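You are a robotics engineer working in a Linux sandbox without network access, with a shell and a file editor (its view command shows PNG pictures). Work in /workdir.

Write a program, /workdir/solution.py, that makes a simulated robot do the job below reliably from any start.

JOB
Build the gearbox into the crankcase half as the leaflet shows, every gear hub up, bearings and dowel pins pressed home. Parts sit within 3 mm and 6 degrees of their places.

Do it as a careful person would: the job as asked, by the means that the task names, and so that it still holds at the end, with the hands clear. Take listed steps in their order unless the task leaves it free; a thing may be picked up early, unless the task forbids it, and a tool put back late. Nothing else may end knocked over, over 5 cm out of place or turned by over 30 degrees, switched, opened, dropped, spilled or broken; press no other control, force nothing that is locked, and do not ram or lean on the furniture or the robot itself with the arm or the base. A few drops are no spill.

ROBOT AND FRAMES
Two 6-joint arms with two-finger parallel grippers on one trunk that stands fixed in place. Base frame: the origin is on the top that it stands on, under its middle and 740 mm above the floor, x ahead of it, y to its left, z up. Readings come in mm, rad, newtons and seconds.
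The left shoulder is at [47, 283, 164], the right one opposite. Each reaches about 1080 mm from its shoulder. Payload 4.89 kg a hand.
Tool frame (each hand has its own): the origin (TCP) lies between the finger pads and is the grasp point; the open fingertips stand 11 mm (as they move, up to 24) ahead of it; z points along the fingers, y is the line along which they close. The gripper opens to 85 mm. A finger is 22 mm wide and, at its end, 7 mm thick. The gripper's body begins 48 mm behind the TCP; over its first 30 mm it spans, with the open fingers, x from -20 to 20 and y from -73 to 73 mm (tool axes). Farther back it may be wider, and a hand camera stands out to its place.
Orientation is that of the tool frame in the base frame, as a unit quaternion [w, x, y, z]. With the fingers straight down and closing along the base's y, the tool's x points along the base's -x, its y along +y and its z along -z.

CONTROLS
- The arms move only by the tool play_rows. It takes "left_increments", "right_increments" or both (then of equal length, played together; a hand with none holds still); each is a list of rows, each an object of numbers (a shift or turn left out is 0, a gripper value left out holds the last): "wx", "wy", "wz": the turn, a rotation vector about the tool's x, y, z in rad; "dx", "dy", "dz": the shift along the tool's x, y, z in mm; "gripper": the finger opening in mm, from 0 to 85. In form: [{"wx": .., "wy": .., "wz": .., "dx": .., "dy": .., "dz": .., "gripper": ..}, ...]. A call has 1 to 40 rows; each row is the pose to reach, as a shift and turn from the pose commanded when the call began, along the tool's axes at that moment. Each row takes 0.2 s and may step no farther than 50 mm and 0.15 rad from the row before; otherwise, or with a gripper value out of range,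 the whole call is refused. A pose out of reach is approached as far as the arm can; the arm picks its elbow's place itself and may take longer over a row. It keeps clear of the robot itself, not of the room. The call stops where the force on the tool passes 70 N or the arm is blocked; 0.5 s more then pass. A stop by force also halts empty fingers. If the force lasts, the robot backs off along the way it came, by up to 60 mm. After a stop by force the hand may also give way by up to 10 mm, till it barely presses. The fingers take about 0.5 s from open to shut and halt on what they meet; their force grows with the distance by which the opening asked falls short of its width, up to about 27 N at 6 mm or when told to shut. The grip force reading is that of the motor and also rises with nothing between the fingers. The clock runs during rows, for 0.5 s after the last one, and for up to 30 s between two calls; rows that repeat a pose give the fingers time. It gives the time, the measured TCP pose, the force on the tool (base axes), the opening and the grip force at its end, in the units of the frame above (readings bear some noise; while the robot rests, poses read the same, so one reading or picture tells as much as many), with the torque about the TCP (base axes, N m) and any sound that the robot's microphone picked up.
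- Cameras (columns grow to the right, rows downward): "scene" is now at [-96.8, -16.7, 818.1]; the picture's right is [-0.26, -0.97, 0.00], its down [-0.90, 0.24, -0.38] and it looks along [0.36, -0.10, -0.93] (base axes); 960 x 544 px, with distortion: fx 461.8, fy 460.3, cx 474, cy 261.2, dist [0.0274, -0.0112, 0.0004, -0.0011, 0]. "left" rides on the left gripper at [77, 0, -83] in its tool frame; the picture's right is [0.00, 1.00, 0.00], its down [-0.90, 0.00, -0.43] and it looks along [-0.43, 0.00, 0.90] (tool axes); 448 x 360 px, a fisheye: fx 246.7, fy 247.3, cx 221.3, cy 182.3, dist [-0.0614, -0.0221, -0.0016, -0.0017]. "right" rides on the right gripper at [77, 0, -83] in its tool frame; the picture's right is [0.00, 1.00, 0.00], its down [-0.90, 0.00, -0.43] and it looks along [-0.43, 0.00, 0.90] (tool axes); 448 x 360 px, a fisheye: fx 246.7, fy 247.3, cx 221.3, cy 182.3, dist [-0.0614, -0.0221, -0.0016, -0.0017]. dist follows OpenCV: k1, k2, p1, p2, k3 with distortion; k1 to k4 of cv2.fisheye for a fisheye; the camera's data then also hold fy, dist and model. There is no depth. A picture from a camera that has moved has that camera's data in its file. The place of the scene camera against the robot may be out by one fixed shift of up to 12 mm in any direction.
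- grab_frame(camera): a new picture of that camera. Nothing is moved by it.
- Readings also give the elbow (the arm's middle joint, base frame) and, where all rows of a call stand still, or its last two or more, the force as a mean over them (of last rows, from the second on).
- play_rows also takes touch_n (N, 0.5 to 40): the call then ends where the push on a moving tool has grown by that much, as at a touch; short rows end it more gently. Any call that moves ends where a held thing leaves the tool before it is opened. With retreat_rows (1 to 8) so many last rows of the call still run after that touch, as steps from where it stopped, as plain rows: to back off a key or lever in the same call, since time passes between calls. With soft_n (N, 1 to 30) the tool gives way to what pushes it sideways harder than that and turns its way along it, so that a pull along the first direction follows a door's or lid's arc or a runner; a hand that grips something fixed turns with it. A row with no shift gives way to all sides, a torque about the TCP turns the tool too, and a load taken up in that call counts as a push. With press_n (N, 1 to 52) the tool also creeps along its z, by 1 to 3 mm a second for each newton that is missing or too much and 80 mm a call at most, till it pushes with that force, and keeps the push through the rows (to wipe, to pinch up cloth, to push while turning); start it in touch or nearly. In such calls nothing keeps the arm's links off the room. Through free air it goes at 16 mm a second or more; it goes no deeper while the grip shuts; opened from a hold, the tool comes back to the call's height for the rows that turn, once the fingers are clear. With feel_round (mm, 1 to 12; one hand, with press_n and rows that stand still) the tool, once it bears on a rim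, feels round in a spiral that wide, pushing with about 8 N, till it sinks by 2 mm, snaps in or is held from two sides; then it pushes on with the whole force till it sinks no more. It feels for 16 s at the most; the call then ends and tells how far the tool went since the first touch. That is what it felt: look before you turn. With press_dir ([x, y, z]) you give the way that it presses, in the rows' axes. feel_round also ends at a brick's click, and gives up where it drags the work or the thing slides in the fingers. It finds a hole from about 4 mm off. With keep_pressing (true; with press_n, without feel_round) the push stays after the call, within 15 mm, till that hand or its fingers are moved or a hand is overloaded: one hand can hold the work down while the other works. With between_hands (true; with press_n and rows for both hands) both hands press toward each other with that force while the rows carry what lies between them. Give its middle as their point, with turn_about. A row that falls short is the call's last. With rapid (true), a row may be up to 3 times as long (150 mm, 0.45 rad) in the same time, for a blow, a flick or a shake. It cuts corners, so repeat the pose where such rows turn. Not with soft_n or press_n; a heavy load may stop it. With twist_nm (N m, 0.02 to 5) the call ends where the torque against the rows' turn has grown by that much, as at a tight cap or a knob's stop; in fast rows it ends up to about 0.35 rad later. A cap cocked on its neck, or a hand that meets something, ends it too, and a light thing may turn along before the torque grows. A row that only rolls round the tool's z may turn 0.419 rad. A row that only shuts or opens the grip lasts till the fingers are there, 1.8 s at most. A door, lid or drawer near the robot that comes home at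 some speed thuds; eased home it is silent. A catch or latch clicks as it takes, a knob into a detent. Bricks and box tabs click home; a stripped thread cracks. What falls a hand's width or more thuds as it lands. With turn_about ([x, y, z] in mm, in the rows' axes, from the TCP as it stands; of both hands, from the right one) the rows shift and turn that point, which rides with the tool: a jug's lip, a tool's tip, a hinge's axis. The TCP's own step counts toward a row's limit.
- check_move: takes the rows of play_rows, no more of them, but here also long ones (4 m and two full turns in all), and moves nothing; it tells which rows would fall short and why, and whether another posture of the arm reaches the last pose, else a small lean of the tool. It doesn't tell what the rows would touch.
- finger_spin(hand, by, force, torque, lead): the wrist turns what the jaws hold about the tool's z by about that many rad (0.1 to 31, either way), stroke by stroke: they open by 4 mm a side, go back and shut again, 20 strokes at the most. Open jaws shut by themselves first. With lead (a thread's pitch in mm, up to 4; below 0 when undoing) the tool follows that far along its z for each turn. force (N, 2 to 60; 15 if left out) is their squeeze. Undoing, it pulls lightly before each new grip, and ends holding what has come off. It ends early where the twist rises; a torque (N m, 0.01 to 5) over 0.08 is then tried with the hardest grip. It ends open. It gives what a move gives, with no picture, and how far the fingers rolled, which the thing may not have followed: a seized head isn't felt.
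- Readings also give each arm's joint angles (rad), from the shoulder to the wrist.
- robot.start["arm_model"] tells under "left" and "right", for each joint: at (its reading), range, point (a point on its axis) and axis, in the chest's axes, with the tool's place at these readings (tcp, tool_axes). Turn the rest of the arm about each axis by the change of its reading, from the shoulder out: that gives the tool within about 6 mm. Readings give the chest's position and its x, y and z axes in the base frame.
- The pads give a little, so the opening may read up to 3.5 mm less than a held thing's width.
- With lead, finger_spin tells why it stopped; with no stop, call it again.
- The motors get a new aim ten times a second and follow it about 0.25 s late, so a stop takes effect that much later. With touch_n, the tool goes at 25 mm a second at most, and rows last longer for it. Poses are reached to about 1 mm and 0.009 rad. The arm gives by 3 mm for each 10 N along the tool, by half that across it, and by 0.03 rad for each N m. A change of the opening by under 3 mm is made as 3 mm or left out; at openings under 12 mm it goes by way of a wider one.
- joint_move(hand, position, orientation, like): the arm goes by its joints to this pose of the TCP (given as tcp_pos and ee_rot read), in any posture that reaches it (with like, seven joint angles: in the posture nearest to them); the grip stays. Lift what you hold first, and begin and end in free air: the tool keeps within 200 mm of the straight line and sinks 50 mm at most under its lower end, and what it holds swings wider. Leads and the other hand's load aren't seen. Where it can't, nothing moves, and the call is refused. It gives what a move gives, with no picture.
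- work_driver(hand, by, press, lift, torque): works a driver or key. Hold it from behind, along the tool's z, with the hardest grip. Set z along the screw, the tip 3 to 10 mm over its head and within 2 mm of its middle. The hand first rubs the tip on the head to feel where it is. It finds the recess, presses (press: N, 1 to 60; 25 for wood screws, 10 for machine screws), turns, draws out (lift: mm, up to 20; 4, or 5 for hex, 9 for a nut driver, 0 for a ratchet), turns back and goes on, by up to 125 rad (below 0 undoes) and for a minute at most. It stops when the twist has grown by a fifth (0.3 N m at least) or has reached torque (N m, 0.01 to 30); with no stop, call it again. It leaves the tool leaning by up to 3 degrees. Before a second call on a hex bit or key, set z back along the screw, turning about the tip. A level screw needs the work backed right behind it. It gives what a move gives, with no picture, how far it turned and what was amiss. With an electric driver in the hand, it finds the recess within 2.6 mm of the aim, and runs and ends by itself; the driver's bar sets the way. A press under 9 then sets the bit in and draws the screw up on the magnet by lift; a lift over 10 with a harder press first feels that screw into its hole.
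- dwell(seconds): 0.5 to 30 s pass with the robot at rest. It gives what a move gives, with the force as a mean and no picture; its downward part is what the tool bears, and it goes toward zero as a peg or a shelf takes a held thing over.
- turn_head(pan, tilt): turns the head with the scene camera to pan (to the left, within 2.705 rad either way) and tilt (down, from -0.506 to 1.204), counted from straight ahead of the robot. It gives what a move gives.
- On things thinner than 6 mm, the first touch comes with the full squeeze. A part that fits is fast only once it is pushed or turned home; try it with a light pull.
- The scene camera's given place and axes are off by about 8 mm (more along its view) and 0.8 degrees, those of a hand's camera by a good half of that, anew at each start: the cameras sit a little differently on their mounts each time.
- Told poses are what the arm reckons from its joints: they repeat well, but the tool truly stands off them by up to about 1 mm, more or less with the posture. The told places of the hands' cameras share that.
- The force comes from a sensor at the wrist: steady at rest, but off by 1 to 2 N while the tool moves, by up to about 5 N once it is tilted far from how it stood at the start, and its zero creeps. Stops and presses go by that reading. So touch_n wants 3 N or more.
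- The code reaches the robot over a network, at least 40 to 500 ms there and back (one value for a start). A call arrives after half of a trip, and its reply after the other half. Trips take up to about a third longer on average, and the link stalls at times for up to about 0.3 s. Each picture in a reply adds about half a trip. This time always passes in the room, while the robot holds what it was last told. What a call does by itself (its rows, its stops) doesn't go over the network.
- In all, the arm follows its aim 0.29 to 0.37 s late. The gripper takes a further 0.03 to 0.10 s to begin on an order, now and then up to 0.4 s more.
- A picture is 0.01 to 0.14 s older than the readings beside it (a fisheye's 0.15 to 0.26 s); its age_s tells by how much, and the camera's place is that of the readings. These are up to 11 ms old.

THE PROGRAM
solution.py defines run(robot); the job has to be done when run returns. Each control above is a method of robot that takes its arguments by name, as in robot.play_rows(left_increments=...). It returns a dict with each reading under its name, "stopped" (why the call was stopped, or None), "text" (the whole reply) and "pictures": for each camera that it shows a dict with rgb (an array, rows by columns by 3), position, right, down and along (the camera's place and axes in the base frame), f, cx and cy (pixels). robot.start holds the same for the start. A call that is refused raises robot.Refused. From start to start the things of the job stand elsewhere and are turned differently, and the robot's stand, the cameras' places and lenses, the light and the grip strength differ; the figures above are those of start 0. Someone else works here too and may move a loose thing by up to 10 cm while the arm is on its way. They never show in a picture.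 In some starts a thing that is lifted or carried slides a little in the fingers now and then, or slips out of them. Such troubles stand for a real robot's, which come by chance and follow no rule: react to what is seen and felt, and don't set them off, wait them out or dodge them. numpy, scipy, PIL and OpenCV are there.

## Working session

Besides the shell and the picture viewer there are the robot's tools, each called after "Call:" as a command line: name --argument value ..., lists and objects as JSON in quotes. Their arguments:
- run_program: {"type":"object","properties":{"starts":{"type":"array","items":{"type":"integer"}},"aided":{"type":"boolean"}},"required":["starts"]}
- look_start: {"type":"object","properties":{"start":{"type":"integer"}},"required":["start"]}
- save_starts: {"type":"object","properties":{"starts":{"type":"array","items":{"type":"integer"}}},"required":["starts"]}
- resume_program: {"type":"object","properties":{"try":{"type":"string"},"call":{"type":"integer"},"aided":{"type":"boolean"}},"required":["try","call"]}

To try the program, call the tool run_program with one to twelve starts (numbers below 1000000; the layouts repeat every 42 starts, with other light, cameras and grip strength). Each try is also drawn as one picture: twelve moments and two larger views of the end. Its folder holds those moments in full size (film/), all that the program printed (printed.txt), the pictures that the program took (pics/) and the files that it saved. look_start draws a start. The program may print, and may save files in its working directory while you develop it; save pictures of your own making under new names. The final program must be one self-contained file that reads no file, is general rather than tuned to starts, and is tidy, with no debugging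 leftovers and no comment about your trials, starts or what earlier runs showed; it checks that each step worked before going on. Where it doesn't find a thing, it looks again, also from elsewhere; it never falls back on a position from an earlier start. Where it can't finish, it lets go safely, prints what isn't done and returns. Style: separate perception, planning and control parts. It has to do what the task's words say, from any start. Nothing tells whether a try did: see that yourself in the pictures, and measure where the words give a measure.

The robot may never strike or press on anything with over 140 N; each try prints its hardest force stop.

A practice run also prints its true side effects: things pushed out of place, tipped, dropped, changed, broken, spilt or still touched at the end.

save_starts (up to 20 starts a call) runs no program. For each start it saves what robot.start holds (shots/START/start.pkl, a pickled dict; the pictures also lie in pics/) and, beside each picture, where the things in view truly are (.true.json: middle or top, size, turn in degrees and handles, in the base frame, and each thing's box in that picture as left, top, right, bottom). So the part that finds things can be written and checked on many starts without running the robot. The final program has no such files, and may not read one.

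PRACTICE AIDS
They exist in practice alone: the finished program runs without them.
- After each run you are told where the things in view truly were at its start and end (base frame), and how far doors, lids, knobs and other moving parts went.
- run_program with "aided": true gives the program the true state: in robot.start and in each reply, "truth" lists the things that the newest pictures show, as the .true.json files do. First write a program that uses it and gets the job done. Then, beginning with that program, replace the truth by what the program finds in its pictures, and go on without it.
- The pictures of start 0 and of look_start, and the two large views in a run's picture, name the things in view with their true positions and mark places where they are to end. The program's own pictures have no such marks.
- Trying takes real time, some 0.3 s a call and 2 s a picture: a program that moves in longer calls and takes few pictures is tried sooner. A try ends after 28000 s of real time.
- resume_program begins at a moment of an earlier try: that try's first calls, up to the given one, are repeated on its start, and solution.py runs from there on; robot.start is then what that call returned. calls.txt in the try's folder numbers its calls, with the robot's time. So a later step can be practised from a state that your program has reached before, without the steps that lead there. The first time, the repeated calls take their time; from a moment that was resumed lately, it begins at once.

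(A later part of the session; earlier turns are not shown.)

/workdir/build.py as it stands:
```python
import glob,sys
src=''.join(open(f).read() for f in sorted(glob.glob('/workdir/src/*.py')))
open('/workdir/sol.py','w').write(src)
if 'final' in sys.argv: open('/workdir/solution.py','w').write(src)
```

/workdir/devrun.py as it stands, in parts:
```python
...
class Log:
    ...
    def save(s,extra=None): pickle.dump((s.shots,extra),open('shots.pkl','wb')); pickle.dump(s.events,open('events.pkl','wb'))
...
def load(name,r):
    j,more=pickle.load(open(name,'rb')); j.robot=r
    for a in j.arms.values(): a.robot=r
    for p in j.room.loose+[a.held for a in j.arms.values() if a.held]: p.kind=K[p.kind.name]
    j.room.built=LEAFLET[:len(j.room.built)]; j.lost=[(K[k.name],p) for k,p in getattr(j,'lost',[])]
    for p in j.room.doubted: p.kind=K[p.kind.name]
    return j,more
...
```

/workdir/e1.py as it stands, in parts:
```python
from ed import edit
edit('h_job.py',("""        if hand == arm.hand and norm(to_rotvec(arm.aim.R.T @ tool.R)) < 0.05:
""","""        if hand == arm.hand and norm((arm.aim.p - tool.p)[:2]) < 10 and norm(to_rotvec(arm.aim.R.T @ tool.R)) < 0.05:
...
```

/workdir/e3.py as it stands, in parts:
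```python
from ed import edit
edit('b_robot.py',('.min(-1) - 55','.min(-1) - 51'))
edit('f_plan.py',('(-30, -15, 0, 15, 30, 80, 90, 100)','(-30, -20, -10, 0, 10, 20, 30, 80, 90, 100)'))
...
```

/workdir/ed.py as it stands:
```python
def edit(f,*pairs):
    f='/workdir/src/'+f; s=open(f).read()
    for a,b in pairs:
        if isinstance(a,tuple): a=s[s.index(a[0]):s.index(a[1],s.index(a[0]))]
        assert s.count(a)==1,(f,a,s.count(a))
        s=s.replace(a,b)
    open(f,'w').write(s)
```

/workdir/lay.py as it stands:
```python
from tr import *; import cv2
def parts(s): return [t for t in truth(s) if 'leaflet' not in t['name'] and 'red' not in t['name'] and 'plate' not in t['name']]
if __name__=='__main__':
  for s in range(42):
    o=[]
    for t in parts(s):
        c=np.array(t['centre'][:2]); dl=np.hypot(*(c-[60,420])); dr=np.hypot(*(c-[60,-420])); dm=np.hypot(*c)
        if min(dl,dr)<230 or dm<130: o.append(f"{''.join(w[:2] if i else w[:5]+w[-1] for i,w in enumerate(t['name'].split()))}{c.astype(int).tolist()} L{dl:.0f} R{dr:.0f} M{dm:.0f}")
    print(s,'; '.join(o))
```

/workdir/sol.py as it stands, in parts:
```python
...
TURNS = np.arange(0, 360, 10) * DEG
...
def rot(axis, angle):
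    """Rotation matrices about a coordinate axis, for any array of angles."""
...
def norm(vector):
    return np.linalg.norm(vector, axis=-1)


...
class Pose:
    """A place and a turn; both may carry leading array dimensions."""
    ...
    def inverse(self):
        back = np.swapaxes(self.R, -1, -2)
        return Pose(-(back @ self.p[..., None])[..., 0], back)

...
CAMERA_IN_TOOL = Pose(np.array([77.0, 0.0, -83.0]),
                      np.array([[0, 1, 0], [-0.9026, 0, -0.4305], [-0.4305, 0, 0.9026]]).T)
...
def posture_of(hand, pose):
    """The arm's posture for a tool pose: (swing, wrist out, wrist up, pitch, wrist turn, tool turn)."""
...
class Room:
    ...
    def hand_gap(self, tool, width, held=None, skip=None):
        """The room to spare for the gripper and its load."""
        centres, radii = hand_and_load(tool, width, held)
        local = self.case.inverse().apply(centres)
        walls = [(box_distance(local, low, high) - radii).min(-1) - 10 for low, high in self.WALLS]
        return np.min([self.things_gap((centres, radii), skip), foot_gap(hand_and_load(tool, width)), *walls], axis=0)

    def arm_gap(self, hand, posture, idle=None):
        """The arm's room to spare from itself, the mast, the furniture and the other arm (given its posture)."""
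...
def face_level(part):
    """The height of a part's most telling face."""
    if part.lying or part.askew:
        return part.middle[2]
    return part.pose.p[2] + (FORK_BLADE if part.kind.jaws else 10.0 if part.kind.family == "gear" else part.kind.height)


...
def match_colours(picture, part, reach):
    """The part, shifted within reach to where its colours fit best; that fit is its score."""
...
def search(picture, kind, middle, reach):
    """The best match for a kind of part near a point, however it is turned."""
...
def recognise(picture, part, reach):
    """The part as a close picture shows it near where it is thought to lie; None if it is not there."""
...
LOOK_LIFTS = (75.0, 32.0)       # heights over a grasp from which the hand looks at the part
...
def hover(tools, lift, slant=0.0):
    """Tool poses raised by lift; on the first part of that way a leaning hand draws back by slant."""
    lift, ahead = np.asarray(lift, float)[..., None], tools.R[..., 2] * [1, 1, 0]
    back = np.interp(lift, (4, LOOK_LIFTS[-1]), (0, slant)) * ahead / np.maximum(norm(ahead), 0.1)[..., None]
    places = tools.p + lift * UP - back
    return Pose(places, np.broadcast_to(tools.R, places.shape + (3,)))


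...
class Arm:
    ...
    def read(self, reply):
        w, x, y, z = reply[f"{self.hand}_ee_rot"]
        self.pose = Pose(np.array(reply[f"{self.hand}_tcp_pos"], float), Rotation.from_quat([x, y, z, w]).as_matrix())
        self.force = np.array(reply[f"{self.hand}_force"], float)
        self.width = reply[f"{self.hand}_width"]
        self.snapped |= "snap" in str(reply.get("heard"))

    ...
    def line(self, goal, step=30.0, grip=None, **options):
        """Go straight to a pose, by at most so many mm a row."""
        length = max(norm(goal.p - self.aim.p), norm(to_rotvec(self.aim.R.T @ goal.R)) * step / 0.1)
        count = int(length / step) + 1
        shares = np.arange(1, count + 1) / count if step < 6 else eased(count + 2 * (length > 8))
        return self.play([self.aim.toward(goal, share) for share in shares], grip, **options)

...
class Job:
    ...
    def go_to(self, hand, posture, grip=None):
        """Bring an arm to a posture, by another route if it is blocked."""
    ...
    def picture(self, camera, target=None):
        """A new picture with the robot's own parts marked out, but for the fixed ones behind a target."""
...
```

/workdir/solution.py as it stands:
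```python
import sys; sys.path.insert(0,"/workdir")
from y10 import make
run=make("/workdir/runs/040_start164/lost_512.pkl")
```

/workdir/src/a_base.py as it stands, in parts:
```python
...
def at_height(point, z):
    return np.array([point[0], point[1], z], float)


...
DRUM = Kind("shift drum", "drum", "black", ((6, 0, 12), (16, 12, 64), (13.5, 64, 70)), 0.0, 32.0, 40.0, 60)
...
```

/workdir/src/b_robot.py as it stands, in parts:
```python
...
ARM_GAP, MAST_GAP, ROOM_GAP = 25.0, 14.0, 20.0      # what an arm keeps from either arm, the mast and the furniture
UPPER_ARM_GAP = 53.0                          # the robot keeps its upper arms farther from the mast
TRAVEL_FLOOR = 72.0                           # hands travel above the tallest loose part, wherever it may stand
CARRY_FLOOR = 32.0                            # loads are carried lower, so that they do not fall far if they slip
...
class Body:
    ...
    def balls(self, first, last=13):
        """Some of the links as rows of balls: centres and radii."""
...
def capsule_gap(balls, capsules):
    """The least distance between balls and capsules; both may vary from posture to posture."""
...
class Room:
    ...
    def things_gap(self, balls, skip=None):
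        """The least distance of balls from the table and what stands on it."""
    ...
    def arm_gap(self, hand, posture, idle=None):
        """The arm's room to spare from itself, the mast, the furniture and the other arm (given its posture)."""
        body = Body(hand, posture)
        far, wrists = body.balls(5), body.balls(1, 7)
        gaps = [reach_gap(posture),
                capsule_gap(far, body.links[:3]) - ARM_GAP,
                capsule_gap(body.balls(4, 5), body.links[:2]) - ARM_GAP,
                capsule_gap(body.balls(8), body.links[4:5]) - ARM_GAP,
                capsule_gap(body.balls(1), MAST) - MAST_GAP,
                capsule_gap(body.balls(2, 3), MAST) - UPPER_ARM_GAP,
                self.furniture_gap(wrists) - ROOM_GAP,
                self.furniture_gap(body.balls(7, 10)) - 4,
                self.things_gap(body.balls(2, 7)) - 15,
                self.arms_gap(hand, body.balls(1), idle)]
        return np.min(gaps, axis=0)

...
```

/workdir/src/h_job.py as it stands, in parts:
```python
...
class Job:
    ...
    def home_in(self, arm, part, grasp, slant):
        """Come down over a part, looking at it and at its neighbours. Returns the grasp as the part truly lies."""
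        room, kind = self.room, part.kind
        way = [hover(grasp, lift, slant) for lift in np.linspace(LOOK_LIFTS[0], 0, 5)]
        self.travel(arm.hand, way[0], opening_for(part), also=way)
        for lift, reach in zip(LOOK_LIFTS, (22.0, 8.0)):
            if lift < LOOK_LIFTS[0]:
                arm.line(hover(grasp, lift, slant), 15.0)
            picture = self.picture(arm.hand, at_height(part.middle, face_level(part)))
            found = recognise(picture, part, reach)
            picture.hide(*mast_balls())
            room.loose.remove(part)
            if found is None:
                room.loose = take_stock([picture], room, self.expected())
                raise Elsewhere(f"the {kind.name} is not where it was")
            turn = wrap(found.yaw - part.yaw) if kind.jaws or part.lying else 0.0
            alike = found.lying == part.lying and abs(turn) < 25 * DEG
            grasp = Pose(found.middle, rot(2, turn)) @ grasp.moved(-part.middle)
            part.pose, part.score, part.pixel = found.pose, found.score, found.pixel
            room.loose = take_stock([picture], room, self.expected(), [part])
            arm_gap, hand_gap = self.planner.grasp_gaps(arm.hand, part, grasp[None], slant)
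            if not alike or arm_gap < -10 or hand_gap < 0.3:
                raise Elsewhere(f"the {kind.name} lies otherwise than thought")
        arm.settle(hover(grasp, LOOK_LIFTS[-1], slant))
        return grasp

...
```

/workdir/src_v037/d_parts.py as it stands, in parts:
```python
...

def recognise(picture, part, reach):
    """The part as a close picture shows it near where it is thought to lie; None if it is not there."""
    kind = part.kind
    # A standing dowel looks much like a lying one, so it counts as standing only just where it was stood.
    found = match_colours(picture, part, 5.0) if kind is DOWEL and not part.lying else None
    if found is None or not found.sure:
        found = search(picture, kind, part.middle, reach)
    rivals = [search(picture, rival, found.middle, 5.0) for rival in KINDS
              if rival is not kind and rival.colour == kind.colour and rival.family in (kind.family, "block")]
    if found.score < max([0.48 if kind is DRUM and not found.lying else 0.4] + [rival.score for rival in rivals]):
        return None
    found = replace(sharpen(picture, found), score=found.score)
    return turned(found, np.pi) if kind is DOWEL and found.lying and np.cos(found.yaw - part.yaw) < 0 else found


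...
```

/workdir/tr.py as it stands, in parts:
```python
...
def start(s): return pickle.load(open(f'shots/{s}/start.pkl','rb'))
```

```bash
cd /workdir && sed -n 400,475p runs/040_start196/log.txt | cut -c1-170; cat > z1.py <<'E'
from devrun import *
from PIL import Image
shots,_=pickle.load(open('runs/040_start196/shots.pkl','rb'))
ims=[shots[i]['data']['rgb'] for i in (49,50,53,54,57,58)]
Image.fromarray(np.vstack([np.hstack(ims[0::2]),np.hstack(ims[1::2])])).save('v/a.png')
E
python z1.py
```

```text
      [334] r n4 [204.4, -17.3, 143.4] F [0.3, -0.3, 0.0] w 24.4 t 718.7  
dumped job_10.pkl after call 334 t 718.7 cpu 111
shift drum: right fit cost 1.0 at [82.1 30.8 35. ] drop 0.0 tilt 0 cpu 1 t 718.7
      [335] r n24 [87.8, 29.8, 143.4] F [0.3, 0.0, 0.1] w 42.4 t 725.0  
      [336] r n2 [81.8, 31.5, 138.7] F [0.2, -0.4, 0.4] w 42.4 t 726.1  
      [337] pic right #49
      [338] r n5 [81.8, 33.3, 96.0] F [0.2, -0.3, 0.3] w 42.4 t 728.7  
      [339] pic right #50
   stock 5 dopiL:0.84/0.8/1 dopiL:0.81/1.0/3 laba:0.77/0.7/2 smba:0.61/1.2/3 wobl:0.55/1.0
the shift drum is not where it was; trying again
      [340] r n3 [82.0, 33.4, 97.4] F [0.7, -0.4, 0.1] w 42.4 t 732.5  
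      [341] l n3 [151.8, 216.3, 591.9] F [-0.6, 0.4, 0.2] w 19.6 t 733.8  
      [342] r n25 [48.3, -186.7, 571.5] F [0.4, -0.2, 0.0] w 42.4 t 739.7  
      [343] r n2 [44.7, -196.4, 592.3] F [0.6, 0.1, 0.1] w 42.4 t 740.9  
      [344] pic scene #51
   look_at [24.7 38.9  0. ]
      [345] r n14 [46.3, 76.2, 123.8] F [0.3, -1.5, 0.4] w 85.2 t 745.4  
      [346] pic right #52
   stock 6 dopiL:0.84/0.8/1 dopiL:0.81/1.0/3 shdr:0.80/0.9/1 laba:0.77/0.7/2 smba:0.61/1.2/3 wobl:0.55/1.0
   survey cpu 2
shift drum: right fit cost 2.1 at [81.7 32.8 35. ] drop 0.0 tilt 0 cpu 3 t 745.4
      [347] r n21 [81.2, 33.2, 138.1] F [0.4, -0.1, 0.2] w 42.4 t 752.1  
      [348] pic right #53
      [349] r n5 [81.8, 32.6, 95.5] F [0.2, 0.0, 0.5] w 42.4 t 754.5  
      [350] pic right #54
   stock 5 dopiL:0.84/0.8/1 dopiL:0.81/1.0/3 laba:0.77/0.7/2 smba:0.61/1.2/3 wobl:0.55/1.0
the shift drum is not where it was; trying again
      [351] r n3 [81.9, 32.6, 97.2] F [0.0, -0.1, 0.1] w 42.4 t 758.0  
      [352] l n3 [152.8, 216.2, 592.0] F [-0.5, 1.3, 0.2] w 19.6 t 759.4  
      [353] r n25 [43.7, -195.9, 591.8] F [0.4, -0.2, 0.1] w 42.4 t 765.3  
      [354] pic scene #55
   look_at [24.7 38.9  0. ]
      [355] r n14 [46.1, 76.4, 123.8] F [0.0, -1.8, 0.4] w 85.2 t 769.9  
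      [356] pic right #56
   stock 6 dopiL:0.84/0.8/1 dopiL:0.81/1.0/3 shdr:0.80/0.9/1 laba:0.77/0.7/2 smba:0.61/1.2/3 wobl:0.55/1.0
   survey cpu 2
shift drum: right SHIFT cost 12.2 at [81.8 32.6 35. ] drop 0.0 tilt 10 cpu 10 t 769.9
      [357] r n22 [81.6, 32.3, 140.1] F [-0.1, -0.1, 0.1] w 42.0 t 784.4  
      [358] pic right #57
      [359] r n5 [81.4, 33.1, 96.8] F [0.4, -0.6, 0.2] w 42.0 t 786.8  
      [360] pic right #58
   stock 5 dopiL:0.84/0.8/1 dopiL:0.81/1.0/3 laba:0.77/0.7/2 smba:0.61/1.2/3 wobl:0.55/1.0
the shift drum is not where it was; trying again
      [361] r n3 [81.4, 33.1, 98.7] F [-0.1, -0.1, 0.5] w 42.0 t 790.4  
      [362] l n3 [152.8, 216.2, 592.0] F [-0.6, 1.0, -0.1] w 19.6 t 791.7  
      [363] r n26 [44.2, -196.8, 591.8] F [0.6, -0.1, 0.2] w 42.0 t 797.8  
      [364] pic scene #59
   look_at [24.7 38.9  0. ]
      [365] r n14 [46.2, 77.3, 124.1] F [0.0, -1.6, 0.5] w 85.2 t 802.5  
      [366] pic right #60
   stock 6 dopiL:0.84/0.8/1 dopiL:0.81/1.0/3 shdr:0.79/0.9/1 laba:0.77/0.7/2 smba:0.61/1.2/3 wobl:0.55/1.0
   survey cpu 2
shift drum: right SHIFT cost 13.5 at [81.6 33.1 35. ] drop 0.0 tilt 10 cpu 10 t 802.5
      [367] r n20 [81.4, 33.1, 139.7] F [0.7, -0.2, 0.0] w 42.0 t 815.7  
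      [368] pic right #61
      [369] r n5 [81.5, 33.3, 97.7] F [0.1, -0.3, 0.3] w 42.0 t 818.2  
      [370] pic right #62
      [371] r n1 [82.5, 32.1, 96.8] F [0.3, -0.1, 0.6] w 42.0 t 819.7  
      [372] r n1 [81.5, 32.1, 96.9] F [0.8, -0.2, -0.2] w 42.0 t 820.6  
   found 0.71 [-0.8 -0.4  0. ] -22.0 grasp z 65.1 n 6
      [373] r n6t4 [81.7, 32.5, 69.0] F [0.5, -0.5, 0.1] w 42.0 t 822.6  
      [374] r n3t3 [81.7, 32.4, 64.9] F [0.3, -0.4, 0.3] w 42.0 t 823.9  
      [375] r n2 [81.7, 32.4, 64.9] F [0.3, -1.0, 0.4] w 31.6 t 825.6  
      [376] r n4 [81.6, 32.8, 97.0] F [0.3, -0.6, -2.3] w 31.6 t 827.1  
      [377] r n21 [132.4, -65.7, 97.8] F [-0.3, -0.1, -2.4] w 31.6 t 832.4  
      [378] r n28 [223.9, -196.1, 98.9] F [0.3, -0.4, -2.1] w 31.6 t 838.7  
      [379] r n12 [304.5, -190.8, 97.3] F [0.0, -0.3, -2.2] w 31.6 t 841.8  
      [380] r n6t4 [304.8, -191.0, 70.0] F [0.1, -0.4, -2.1] w 31.6 t 843.7  
      [381] r n8t3 [304.4, -191.2, 65.1] F [0.5, -0.1, -2.2] w 31.6 t 846.0 TOUCH 
      [382] r n1 [304.5, -191.1, 65.3] F [0.5, 0.0, -2.4] w 31.6 t 846.9  
      [383] r n2 [304.5, -191.1, 65.3] F [0.5, -0.4, 0.1] w 42.0 t 848.5  
      [384] r n4 [304.9, -190.7, 98.7] F [0.1, -0.5, -0.1] w 42.0 t 850.0  
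shift drum: right fit cost 0.0 at [ 304.9 -191.1   35. ] drop 0.0 tilt 0 cpu 1 t 850.0
      [385] r n4 [304.9, -191.1, 138.7] F [0.8, -0.5, -0.3] w 42.0 t 852.7  
      [386] pic right #63
      [387] r n5 [304.9, -189.9, 95.4] F [0.3, -0.1, 0.3] w 42.0 t 855.0  
```

View /workdir/v/a.png

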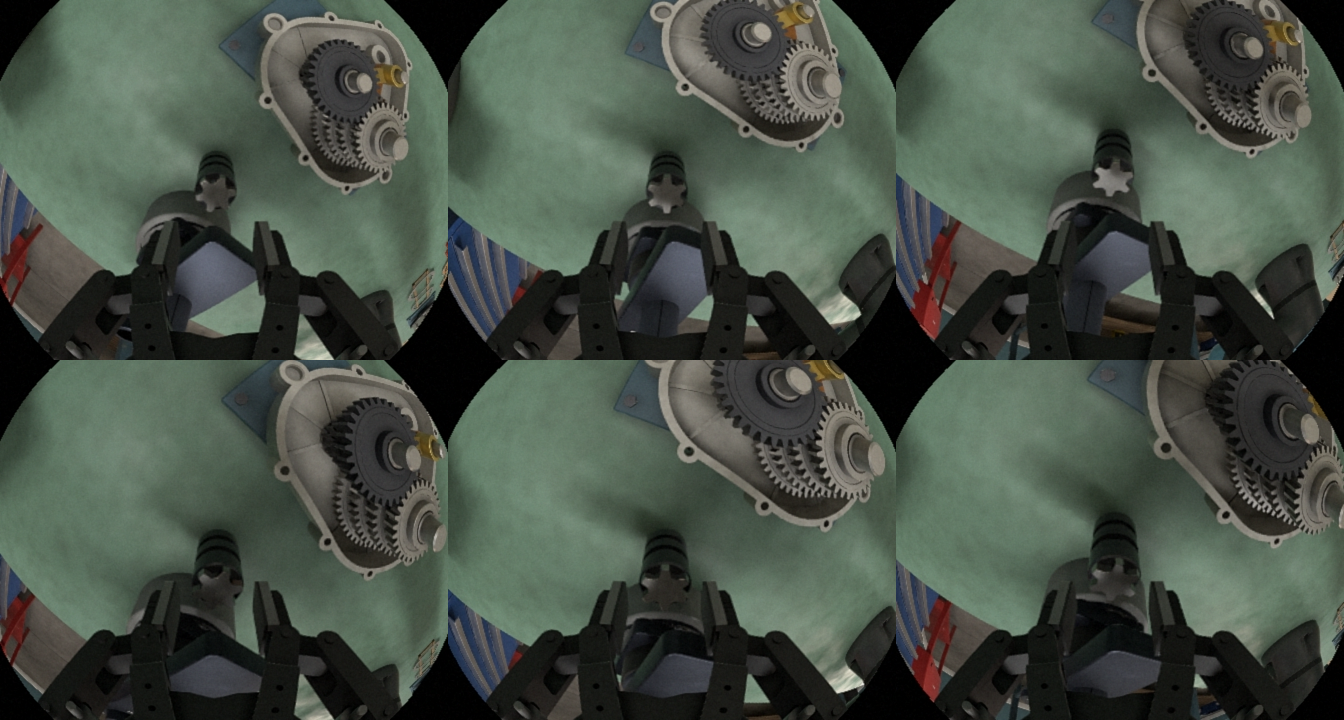

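```bash
cd /workdir && cat > z2.py <<'E'
from devrun import *
shots,_=pickle.load(open('runs/040_start196/shots.pkl','rb'))
class R:
    def __init__(s): s.start=None
    def grab_frame(s,camera): return {'pictures':{camera:s.shot['data']}}
r=R(); j,_=load('runs/040_start196/job_10.pkl',r)
part=[p for p in j.room.loose if p.kind is DRUM][0]
for i in (49,50,53,54,57,58,61,62):
    r.shot=shots[i]
    for a in j.arms.values(): a.read(shots[i]['state'])
    pic=j.picture('right',at_height(part.middle,face_level(part)))
    f=search(pic,DRUM,part.middle,8.0); m=match_colours(pic,part,3.0)
    t=[t for t in shots[i]['truth'] if t['name']=='shift drum']
    print(i,round(f.score,2),f.lying,f.middle,round(m.score,2),m.middle,t and t[0]['centre'], recognise(pic,part,8.0) is not None)
E
python z2.py; grep -n "def sure" -A4 src/a_base.py
```

```text
49 0.59 False [80.9 32.7 35. ] 0.58 [81.1 32.6 35. ] [81.0, 32.0, 35.0] True
50 0.47 False [80.7 32.1 35. ] 0.47 [81.3 32.  35. ] [81.0, 32.0, 35.0] False
53 0.53 False [80.7 32.3 35. ] 0.53 [81.1 32.4 35. ] [81.0, 32.0, 35.0] True
54 0.43 False [80.1 32.2 35. ] 0.43 [81.3 32.4 35. ] [81.0, 32.0, 35.0] False
57 0.73 False [81.  32.6 35. ] 0.72 [81.2 32.6 35. ] [81.0, 32.0, 35.0] True
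58 0.53 False [81.3 32.6 35. ] 0.53 [81.5 32.4 35. ] [81.0, 32.0, 35.0] True
61 0.78 False [81.  32.4 35. ] 0.79 [81.4 32.3 35. ] [81.0, 32.0, 35.0] True
62 0.71 False [80.3 32.  35. ] 0.69 [80.9 31.8 35. ] [81.0, 32.0, 35.0] True
322:    def sure(self):
323-        """Whether it was seen well enough to leave no doubt."""
324-        least = {"gear": 0.68, "dowel": 0.68, "drum": 0.6}.get(self.kind.family, 0.45)
325-        return self.pixel < 2.0 and self.score > (0.68 if self.askew else least)
326-
```

```bash
cd /workdir && grep -n -B12 -A10 "!!STOP.*blocked" runs/040_start160/log.txt | cut -c1-220; cat > z3.py <<'E'
from devrun import *
ev=pickle.load(open('runs/040_start160/events.pkl','rb'))
for e in ev: print(e)
E
python z3.py
```

```text
508-      [424] r n4 [205.3, -109.2, 99.4] F [-0.5, 0.3, 0.5] w 0.0 t 876.8  
509-dumped job_14.pkl after call 424 t 876.8 cpu 69
510-dowel pin: right SHIFT cost 12.2 at [127.7 137.9   5. ] drop 0.0 tilt 35 cpu 1 t 876.8
511-      [425] r n23 [167.6, 64.3, 122.9] F [1.0, 0.9, 2.4] w 27.9 t 883.5  
512-      [426] r n9 [128.4, 124.0, 103.1] F [2.0, 1.1, 3.2] w 27.9 t 886.2  
513-      [427] pic right #55
514-      [428] r n5 [129.5, 122.0, 60.1] F [1.8, 1.1, 3.7] w 27.9 t 888.6  
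515-      [429] pic right #56
516-      [430] r n1 [129.9, 122.7, 59.0] F [1.8, 1.7, 3.9] w 27.9 t 890.2  
517-      [431] r n1 [130.5, 122.7, 59.1] F [1.9, 1.8, 3.3] w 27.9 t 891.3  
518-   found 0.97 [ 0.5 -0.8 -0. ] -0.4 grasp z 27.6 n 2
519-      [432] r n6t4 [130.2, 122.8, 31.9] F [2.0, 1.0, 3.2] w 27.9 t 893.4  
520:      [433] r n6t3 [130.9, 123.4, 28.8] F [1.7, 1.0, 3.2] w 27.9 t 895.4 !!STOP stopped in row 6 (right hand): the arm was blocked (forearm on something outside); the commanded pose is now t 
521-      [434] r n1 [130.9, 123.4, 29.5] F [1.5, 1.2, 2.9] w 27.9 t 896.5  
522-      [435] r n2 [130.8, 123.4, 29.5] F [1.5, 1.2, 2.8] w 9.6 t 898.0  
523-      [436] r n4 [130.9, 123.3, 62.2] F [1.6, 0.9, 2.8] w 9.6 t 899.7  
524-      [437] r n29 [184.3, 94.3, 55.5] F [0.7, 0.7, 3.3] w 9.6 t 906.5  
525-      [438] r n6t4 [184.6, 94.9, 28.3] F [0.1, 0.9, 3.2] w 9.6 t 908.6  
526-      [439] r n8t3 [184.5, 94.7, 23.1] F [0.1, 0.6, 3.7] w 9.6 t 910.9 TOUCH 
527-      [440] r n1 [184.5, 94.7, 23.1] F [0.1, 0.5, 3.4] w 9.6 t 912.0  
528-      [441] r n2 [184.5, 94.6, 23.1] F [0.2, 0.5, 3.1] w 19.5 t 913.5  
529-      [442] r n6 [184.6, 94.4, 97.5] F [0.0, 0.5, 3.0] w 19.5 t 915.6  
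530-dowel pin: right fit cost 2.2 at [167.6 108.2  10. ] drop 0.0 tilt 0 cpu 0 t 915.6
(433, 'right', '!!STOP stopped in row 6 (right hand): the arm was blocked (forearm on something outside); the commanded pose is now t', {'left_tcp_pos': [152.6, 216.1, 592.4], 'left_ee_rot': [-0.001, 0.248, 0.969, -0.001], 'left_force': [0.5, 0.1, 0.4], 'left_moment': [0.02, 0.06, 0.0], 'left_width': 18.9, 'left_grip_force': 0.1, 'left_joint angles': [0.499, -0.454, 0.0, 1.197, 0.742, 1.569, -0.002], 'left_elbow': [-106.9, 502.9, 545.8], 'right_tcp_pos': [130.9, 123.4, 28.8], 'right_ee_rot': [-0.209, 0.689, -0.659, -0.217], 'right_force': [1.7, 1.0, 3.2], 'right_moment': [-0.4, 0.17, 0.1], 'right_width': 27.9, 'right_grip_force': 0.1, 'right_joint angles': [1.052, 0.442, 0.0, 2.384, 3.365, 1.264, -0.476], 'right_elbow': [143.8, -258.9, 548.1]})
```

```bash
cd /workdir && cat y10.py; sed -n 428,436p runs/040_start160/calls.txt | cut -c1-200; cat > z4.py <<'E'
from devrun import *
from PIL import Image
@logged
def run(r):
    j,_=load('/workdir/runs/040_start160/job_14.pkl',r)
    for a in j.arms.values():
        a.read(r.start); a.aim=a.pose
    print(r.start['text'][:1500])
    Image.fromarray(r.grab_frame(camera='scene')['pictures']['scene']['rgb']).save('s0.png')
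    arm=j.arms['left']
    # view the right forearm from the side with the left camera
    for n,(eye,tgt) in enumerate([((420,60,200),(204,-154,130)),((330,80,140),(204,-154,120))]):
        eye,tgt=np.array(eye,float),np.array(tgt,float)
        best=None
        for roll in TURNS:
            z=(tgt-eye)/norm(tgt-eye); x=np.cross([0,0,1.],z); x/=norm(x); y=np.cross(z,x)
            R=np.c_[x,y,z]@rot(2,roll)
            tool=Pose(eye,R)@CAMERA_IN_TOOL.inverse()
            po=posture_of('left',tool); g=min(j.room.arm_gap('left',po[None],j.arms['right'].posture)[0],j.room.hand_gap(tool,20.))
            if best is None or g>best[0]: best=(g,po)
        print('gap',best[0])
        if best[0]>0:
            try:
                j.go_to('left',best[1]); Image.fromarray(r.grab_frame(camera='left')['pictures']['left']['rgb']).save(f'l{n}.png')
            except Trouble as t: print(t)
E
printf 'import sys; sys.path.insert(0,"/workdir")\nfrom z4 import run\n' > solution.py
```

```text
from devrun import *
def make(name):
  @logged
  def run(r):
    j,more=load(name,r)
    if 'lost' in more: j.lost.append((K[more['lost'][0]],more['lost'][1]))
    try:
        for step in LEAFLET[len(j.room.built):]: j.do_step(step)
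    except Trouble as t: print('Stopped',t)
    j.finish(); verdict(j)
  return run
428 888.6 s play_rows
429 888.9 s grab_frame
430 890.2 s play_rows
431 891.3 s play_rows
432 893.4 s play_rows
433 895.4 s play_rows
434 896.5 s play_rows
435 898.0 s play_rows
436 899.7 s play_rows
```

Call:
resume_program --try "040_start160" --call 433 --aided true

```text
start 160: the program ran to its end; ended at 913 s after 7 calls; force stops 0; side effects: none; picture: runs/042_start160/film.png
truly, at the start (base frame, mm): smallest black gear middle [75.0, -111.0, 9.0], turned -107.0 degrees; largest silver gear middle [456.0, -483.0, 9.0], turned -157.0 degrees; small black gear middle [257.0, 222.0, 9.0], turned -171.0 degrees; large silver gear middle [78.0, -257.0, 9.0], turned 157.0 degrees; large black gear middle [146.0, 7.0, 9.0], turned 63.0 degrees; small silver gear middle [229.0, -576.0, 9.0], turned -179.0 degrees; largest black gear middle [175.0, 258.0, 9.0], turned -142.0 degrees; smallest silver gear middle [304.0, -376.0, 9.0], turned -4.0 degrees; wide shift fork middle [380.0, -590.0, 8.0], turned -127.0 degrees; narrow shift fork middle [284.0, -42.0, 8.0], turned 117.0 degrees; shift drum middle [325.0, -289.0, 35.0], turned 9.0 degrees; small ball bearing middle [377.0, -97.0, 5.0], turned -23.0 degrees; large ball bearing middle [378.0, -388.0, 6.0], turned -91.0 degrees; dowel pin middle [303.0, 51.0, 5.0], turned 107.0 degrees; dowel pin middle [130.0, 136.0, 5.0], turned -178.0 degrees; gearbox leaflet middle [542.0, -200.0, 133.0], turned -90.0 degrees
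truly, at the end (base frame, mm): smallest black gear middle [205.0, -166.0, 35.0], turned 14.0 degrees; largest silver gear middle [205.0, -218.0, 35.0], turned -106.0 degrees; small black gear middle [205.0, -166.0, 52.0], turned -111.0 degrees; large silver gear middle [205.0, -218.0, 52.0], turned -64.0 degrees; large black gear middle [205.0, -166.0, 69.0], turned 112.0 degrees; small silver gear middle [205.0, -219.0, 69.0], turned -180.0 degrees; largest black gear middle [205.0, -166.0, 86.0], turned -112.0 degrees; smallest silver gear middle [205.0, -218.0, 86.0], turned 136.0 degrees; wide shift fork middle [230.0, -204.0, 61.0], turned -150.0 degrees; narrow shift fork middle [231.0, -180.0, 78.0], turned 150.0 degrees; shift drum middle [280.0, -192.0, 58.0], turned -22.0 degrees; small ball bearing middle [205.0, -166.0, 100.0], turned -52.0 degrees; large ball bearing middle [205.0, -218.0, 101.0], turned -22.0 degrees; dowel pin middle [205.0, -109.0, 50.0], turned 62.0 degrees; dowel pin middle [130.0, 136.0, 5.0], turned -178.0 degrees; gearbox leaflet middle [542.0, -200.0, 133.0], turned -90.0 degrees
```

```bash
cd /workdir; cat runs/042_start160/log.txt | cut -c1-300; ls runs/042_start160; python - <<'E'
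from PIL import Image
import glob
fs=['runs/042_start160/s0.png']+sorted(glob.glob('runs/042_start160/l?.png'))
ims=[Image.open(f) for f in fs]
ims=[ims[0]]+[i.resize((672,540)) for i in ims[1:]]
W=Image.new('RGB',(1344,1090))
W.paste(ims[0],(0,0))
for k,i in enumerate(ims[1:]): W.paste(i,(672*k,548))
W.save('v/a.png')
E
```

```text
time: 895.4
left_tcp_pos: [152.8, 216.3, 592.3]
left_ee_rot: [-0.001, 0.248, 0.969, -0.001]
left_force: [0.5, 0.1, 0.4]
left_moment: [0.02, 0.06, 0.0]
left_width: 18.9
left_grip_force: 0.2
left_joint angles: [0.499, -0.454, 0.0, 1.197, 0.742, 1.569, -0.002]
left_elbow: [-107.1, 503.0, 545.7]
right_tcp_pos: [130.6, 123.5, 28.7]
right_ee_rot: [-0.209, 0.689, -0.659, -0.217]
right_force: [1.7, 1.0, 3.2]
right_moment: [-0.4, 0.17, 0.1]
right_width: 27.9
right_grip_force: 0.0
right_joint angles: [1.052, 0.442, 0.0, 2.384, 3.365, 1.264, -0.476]
right_elbow: [144.0, -259.0, 548.0]
right joints allow a turn about the tool's z of: [3.491, -2.443]
the right forearm leant on something, up to 76 N
chest position: [-0.2, -0.0, 163.9]
chest axes: [[1.0, 0.0, 0.0001], [0.0, 1.0, -0.0001], [-0.0001, 0.0001, 1.0]]
head pan, tilt: [-0.374, 1.15]
hardest press of base, trunk or arm so far: 74 N
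stops so far: 1
stopped in row 6 (right hand): the arm was blocked (forearm on something outside); the commanded pose is now the measured one
      [1] pic scene #0
gap 81.93434294883741
      [2] l n21 [249.0, 33.0, 258.4] F [1.3, -0.9, 3.6] w 18.9 t 901.4  
      [3] l n7 [320.9, 6.2, 187.2] F [1.0, -1.1, 4.1] w 18.9 t 903.7  
      [4] pic left #1
gap 55.119673449951364
      [5] l n21 [310.9, -18.0, 156.5] F [1.2, -2.1, 4.6] w 18.9 t 909.5  
      [6] l n11 [301.1, -28.7, 153.3] F [0.1, -2.4, 4.6] w 18.9 t 912.6  
      [7] pic left #2
calls.txt
events.pkl
film
film.png
l0.png
l1.png
log.txt
pics
printed.txt
s0.png
shots.pkl
solution.py
```

View /workdir/v/a.png

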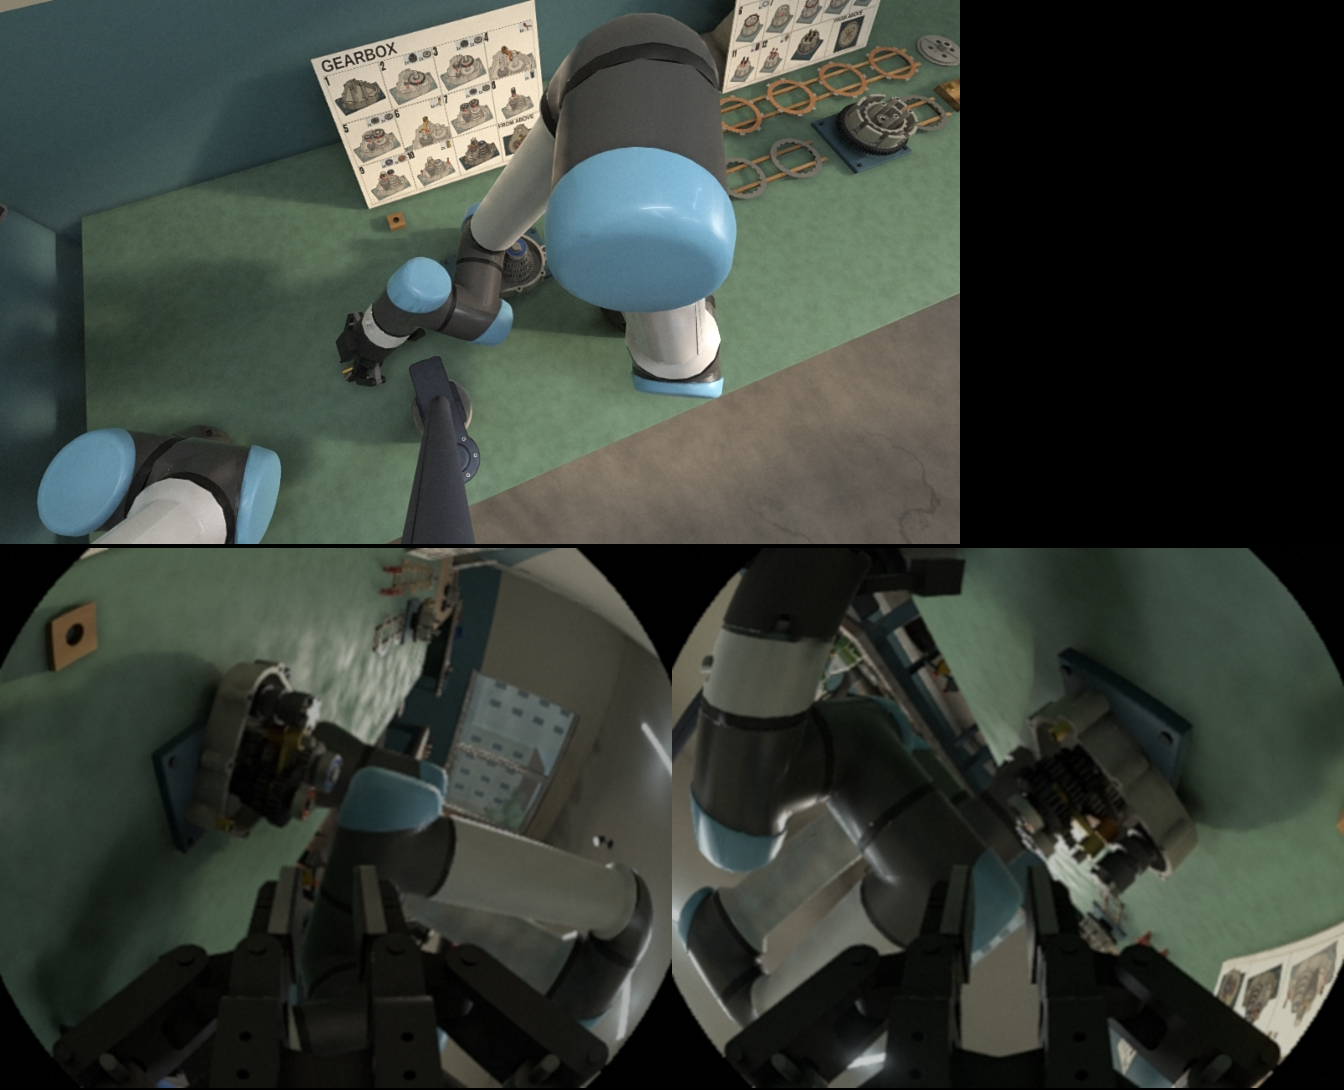

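```bash
cd /workdir && grep -l "blocked" runs/*/log.txt 2>/dev/null | while read f; do echo $f; grep -h "blocked" $f | cut -c1-210 | head -3; done
```

```text
runs/018_start15/log.txt
      [406] r n13 [-42.4, -220.1, 207.0] F [-0.7, 0.1, -1.3] w 85.0 t 763.2 !!STOP stopped in row 12 (right hand): the arm was blocked (arm near the robot's body); the commanded pose is now the 
runs/020_start15/log.txt
      [626] l n17 [215.9, 341.7, 179.7] F [-0.5, -1.1, -0.6] w 28.1 t 1055.7 !!STOP stopped in row 16 (left hand): the arm was blocked (arm near the robot's body); the commanded pose is now the  
runs/023_start76/log.txt
      [553] r n6t3 [131.2, 125.2, 29.3] F [-0.3, 0.1, -1.2] w 28.1 t 951.0 !!STOP stopped in row 6 (right hand): the arm was blocked (forearm on something outside); the commanded pose is now t 
runs/031_start118/log.txt
      [474] r n6t3 [130.7, 124.9, 28.6] F [-0.7, -0.5, -2.7] w 28.0 t 921.1 !!STOP stopped in row 6 (right hand): the arm was blocked (forearm on something outside); the commanded pose is now t 
runs/040_start160/log.txt
      [433] r n6t3 [130.9, 123.4, 28.8] F [1.7, 1.0, 3.2] w 27.9 t 895.4 !!STOP stopped in row 6 (right hand): the arm was blocked (forearm on something outside); the commanded pose is now t 
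runs/042_start160/log.txt
stopped in row 6 (right hand): the arm was blocked (forearm on something outside); the commanded pose is now the measured one
```

```bash
cd /workdir && python build.py && (python t6.py $(seq 0 20) > t6_old_a.txt & python t6.py $(seq 21 41) > t6_old_b.txt; wait); cat t6_old_a.txt t6_old_b.txt | cut -c1-200
```

```text
Still running in the background as job /tmp/bash_jobs.1000/1d9b5fae03cc (pid 15124).
```

```bash
cd /workdir && cat t6_old_a.txt t6_old_b.txt | cut -c1-200; uptime
```

```text
0 [155. -42.] lr l7 l6 l1 l0 l1 l1 [smsi l15] l1 l1 l0 r0 r0 l0 l4 l6+4 34
1 [304. 408.] lr l7 l4 [smbl r12] l0 l1 l1 l0 l1 l1 l0 [shdr l12] l0 l0 l4 [dopi r31s] 43
2 [255. 158.] lr l7 l4 [smbl l12] l0 l1 l1 l0 l1 [XLbl r14] l0 [shdr l15] l0 l0 l5+4 r8 46
3 [305. 207.] lr l7 l4 l1 l0 l1 l1 l0 l5 r1 l0 l0 [smba l15] l0 l5+4 [dopi r27s] 27
4 [305. 208.] lr l7 l4 l1 l0 [wish l27] r2 l0 l1 [XLbl l12] l0 [shdr l12] l0 l0 l4 l10+4 45
5 [255. 157.] lr l7 l4 r1 l0 l1 [labl l12] l0 l1 r1 l0 l0 l0 l0 l4 [dopi r12U] 28
6 [205.   8.] lr r7 r4 [smbl r15] r0 r1 r1 [smsi r18] l1 r1 r0 r0 r0 r0 l4 l9+3 32
7 [305. 208.] lr l7 l4 [smbl r16] l0 l1 r1 l0 l1 l1 l0 l0 r0 l0 l4 l4 29
8 [305. 207.] lr l7 l4 l1 l0 l1 l1 l0 r1 r4 l0 l0 l0 l0 l4 l4 23
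9 [255. 157.] lr l7 l4 r1 l0 l1 r1 l0 l1 l1 r0 [shdr l15] l0 l0 l4 l6+4 26
10 [ 205. -192.] lr r7 [XLsi r15] r5 [lasi r18] r1 r1 [smsi r12] r1 r1 r0 r0 r0 r0 r6+4 [dopi r9] 27
11 [205.   8.] lr r7 r4 [smbl r12] r0 l4 r1 [smsi r12] l1 r5 r0 l8 r0 r0 l4 r6+4 35
12 [255. 158.] lr l7 r4 r1 l0 l1 r1 l0 l6 l1 l0 l0 r4 l0 l4 l4 21
13 [304. 208.] lr l7 l4 [smbl l15] l0 l1 r1 l0 l1 [XLbl r14] l0 l0 l0 l0 l8+4 l10 24
14 [205.   8.] lr r7 [XLsi r12] r1 [lasi r12] l1 r2 [smsi r15] l5 r1 r0 l0 r0 r0 l4 l10+4 33
15 [255. 158.] lr l7 l4 r1 l0 l1 [labl l16s] l0 l1 l1 [XSsi l12] l0(~) r0 l0 l5+4 [dopi r27s] 38
16 [254. 158.] lr l7 l4 r1 l0 l1 l1 l0 l1 l1 l0 l0 r2 l0 l4 l8 16
17 [204.   7.] lr r7 r4 r1 [lasi r12] l1 l2 [smsi r15] r3 r6 r0 l0 [smba r12] r0 l4 r5 34
18 [305. 207.] lr l7 l4 l1 l0 l1 l1 l0 l1 l1 l0 l0 l0 l0 l4 [dopi r9] 29
21 [205. 108.] lr l7 l4 r2 l0 l1 r1 l0 l1 l1 l0 l0 r0 [laba l22] r4 l4 45
22 [255. 108.] lr [XSbl r15] l4 l1 l0 r1 r1 l0 l1 l1 l0 r0 l0 l0 l4 r5+4 40
23 [305. 208.] lr r7 l4 l1 l0 l1 l1 l0 l1 l1 l0 l1 l0 l0 l6+4 r5+4 30
24 [305. 208.] lr l7 l4 l1 l0 l1 l1 l0 r1 l1 l0 r0 [smba r20s] l0 l4 l7+4 23
25 [ 205. -192.] lr r7 r4 r3 [lasi r15] r1 r1 [smsi r15] r1 r1 r0 r3 r0 r0 r4 [dopi l10U] 20
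26 [204. -92.] lr r10 r4 r2 [lasi r12] r1 r1 [smsi r15] r1 r1 r0 r0 r0 r0 l4 r5+4 26
27 [204. -92.] lr r7 r4 r1 [lasi r12] r1 r1 [smsi r12] r1 [XLbl r14s] [XSsi r15] r0 r0 r0 r5 [dopi r9] 37
28 [205.   7.] lr r7 [XLsi r12] r1 r0 r1 r1 [smsi r15] l1 l2 r0 r1 r0 r0 l4 [dopi l12U] 31
29 [205. -92.] lr r7 r4 [smbl r12] r0 [wish r15] r1 r0 r1 r1 r0 r0 [smba r16s] r0 l4 r4 32
30 [205.   8.] lr l7 r4 r1 r0 l5 r1 [smsi r20s] l1 r1 [XSsi r15] l0 r0 r0 l4 r4 32
31 [255. 108.] lr l7 l4 l1 l0 l1 l1 l0 l1 l1 l0 r0 r0 l0 l5+4 l7+4 25
32 [204.   8.] lr r7 r4 r1 r0 r9 r1 r0 [nash r12] r1 r0 l0 [smba r15] r7 r4 l11+4 32
33 [205.   8.] lr r7 [XLsi r12] r1 [lasi r18] r1 r1 r0 l1 r1 r0 r0 r3 r0 r7+4 [dopi l13] 40
34 [ 204. -192.] lr r7 r4 r1 [lasi r15] r1 r1 [smsi r12] r3 r1 [XSsi r12] r0 r0 r0 l5+4 [dopi r13U] 21
35 [304. 208.] lr l7 l4 r1 l0 l1 [labl r18s] l0 l1 l1 l0 l0 l0 l0 l4 l4 24
36 [204.   8.] lr r12 r4 r1 r0 l1 r1 [smsi r15] l1 r1 r0 r0 r0 r0 l5+4 [dopi l12U] 25
37 [205. -92.] lr r7 r4 r1 [lasi r15] r1 r1 [smsi r12] r1 r1 [XSsi r12] r0 r0 r0 r4 r5 26
38 [204. -92.] lr r7 r4 r1 [lasi r16s] [wish r15] r1 [smsi r19s] r1 r1 r0 r0 [smba r15] [laba r14] l4 r4 30
39 [204.   8.] lr [XSbl r20s] r4 [smbl r14] r0 r1 r1 [smsi r18] l1 r1 r0 l0 r0 r0 l4 l7+3 29
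 04:17:52 up 18:52,  0 users,  load average: 2.12, 1.82, 1.02
```

```bash
cd /workdir && python - <<'E'
from ed import edit
edit('b_robot.py',
("""        far, wrists = body.balls(5), body.balls(1, 7)
""","""        far, wrists, forearm = body.balls(5), body.balls(1, 7), body.balls(4, 5)
"""),
("""capsule_gap(body.balls(4, 5), body.links[:2]) - ARM_GAP,""","""capsule_gap(forearm, body.links[:2]) - ARM_GAP,"""),
("""                self.things_gap(body.balls(2, 7)) - 15,
""","""                self.things_gap(body.balls(2, 7)) - 15,
                self.things_gap((forearm[0], forearm[1] + FOREARM_BERTH)) - 15,
"""),
("""TRAVEL_FLOOR = 72.0 ""","""FOREARM_BERTH = 30.0                          # a forearm meets things so far outside its capsule
TRAVEL_FLOOR = 72.0 """))
edit('d_parts.py',
('''def recognise(picture, part, reach):
    """The part as a close picture shows it near where it is thought to lie; None if it is not there."""
''','''def recognise(picture, part, reach, just_seen=False):
    """The part as a close picture shows it near where it is thought to lie; None if it is not there."""
'''),
("""    if found.score < max([0.48 if kind is DRUM and not found.lying else 0.4] + [rival.score for rival in rivals]):
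""","""    least = 0.48 if kind is DRUM and not found.lying and not just_seen else 0.4
    if found.score < max([least] + [rival.score for rival in rivals]):
"""))
edit('h_job.py',
("""            if lift < LOOK_LIFTS[0]:
                arm.line(hover(grasp, lift, slant), 15.0)
""","""            again = lift < LOOK_LIFTS[0]
            if again:
                arm.line(hover(grasp, lift, slant), 15.0)
"""),
("recognise(picture, part, reach)","recognise(picture, part, reach, again)"))
E
python build.py && sed -i 's/recognise(pic,part,8.0) is not None/(lambda f: f and f.middle)(recognise(pic,part,8.0,True))/' z2.py && python z2.py; cat /tmp/bash_jobs.1000/1d9b5fae03cc/rc; time python t6.py 34 10 25 26 27 | cut -c1-200
```

```text
49 0.59 False [80.9 32.7 35. ] 0.58 [81.1 32.6 35. ] [81.0, 32.0, 35.0] [81.6 33.2 35. ]
50 0.47 False [80.7 32.1 35. ] 0.47 [81.3 32.  35. ] [81.0, 32.0, 35.0] [81.6 32.8 35. ]
53 0.53 False [80.7 32.3 35. ] 0.53 [81.1 32.4 35. ] [81.0, 32.0, 35.0] [81.8 32.8 35. ]
54 0.43 False [80.1 32.2 35. ] 0.43 [81.3 32.4 35. ] [81.0, 32.0, 35.0] [82.  32.8 35. ]
57 0.73 False [81.  32.6 35. ] 0.72 [81.2 32.6 35. ] [81.0, 32.0, 35.0] [81.9 33.1 35. ]
58 0.53 False [81.3 32.6 35. ] 0.53 [81.5 32.4 35. ] [81.0, 32.0, 35.0] [82.1 32.9 35. ]
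61 0.78 False [81.  32.4 35. ] 0.79 [81.4 32.3 35. ] [81.0, 32.0, 35.0] [81.9 32.8 35. ]
62 0.71 False [80.3 32.  35. ] 0.69 [80.9 31.8 35. ] [81.0, 32.0, 35.0] [81.8 32.4 35. ]
34 [ 204. -192.] lr r7 r4 r1 [lasi r15] r1 r1 [smsi r12] r3 r1 [XSsi r12] r0 r0 r0 l5+4 [dopi r15U] 27
10 [ 205. -192.] lr r7 [XLsi r15] [smbl l9] [lasi r18] r1 r1 [smsi r12] r1 r1 r0 r0 r0 r0 r6+4 [dopi r9] 33
25 [ 205. -192.] lr r7 r4 r3 [lasi r15] r1 r1 [smsi r15] r1 r2 r0 r3 r0 r0 r4 [dopi l10U] 20
26 [204. -92.] lr r10 r4 r2 [lasi r12] r1 r1 [smsi r15] r1 r1 r0 r0 r0 r0 l4 r5+4 26
27 [204. -92.] lr r7 r4 r1 [lasi r12] r1 r1 [smsi r12] r1 [XLbl r14s] [XSsi r15] r0 r0 r0 r5 [dopi r9] 35cat: /tmp/bash_jobs.1000/1d9b5fae03cc/rc: No such file or directory

real	2m22.238s
user	2m11.660s
sys	0m2.808s
```

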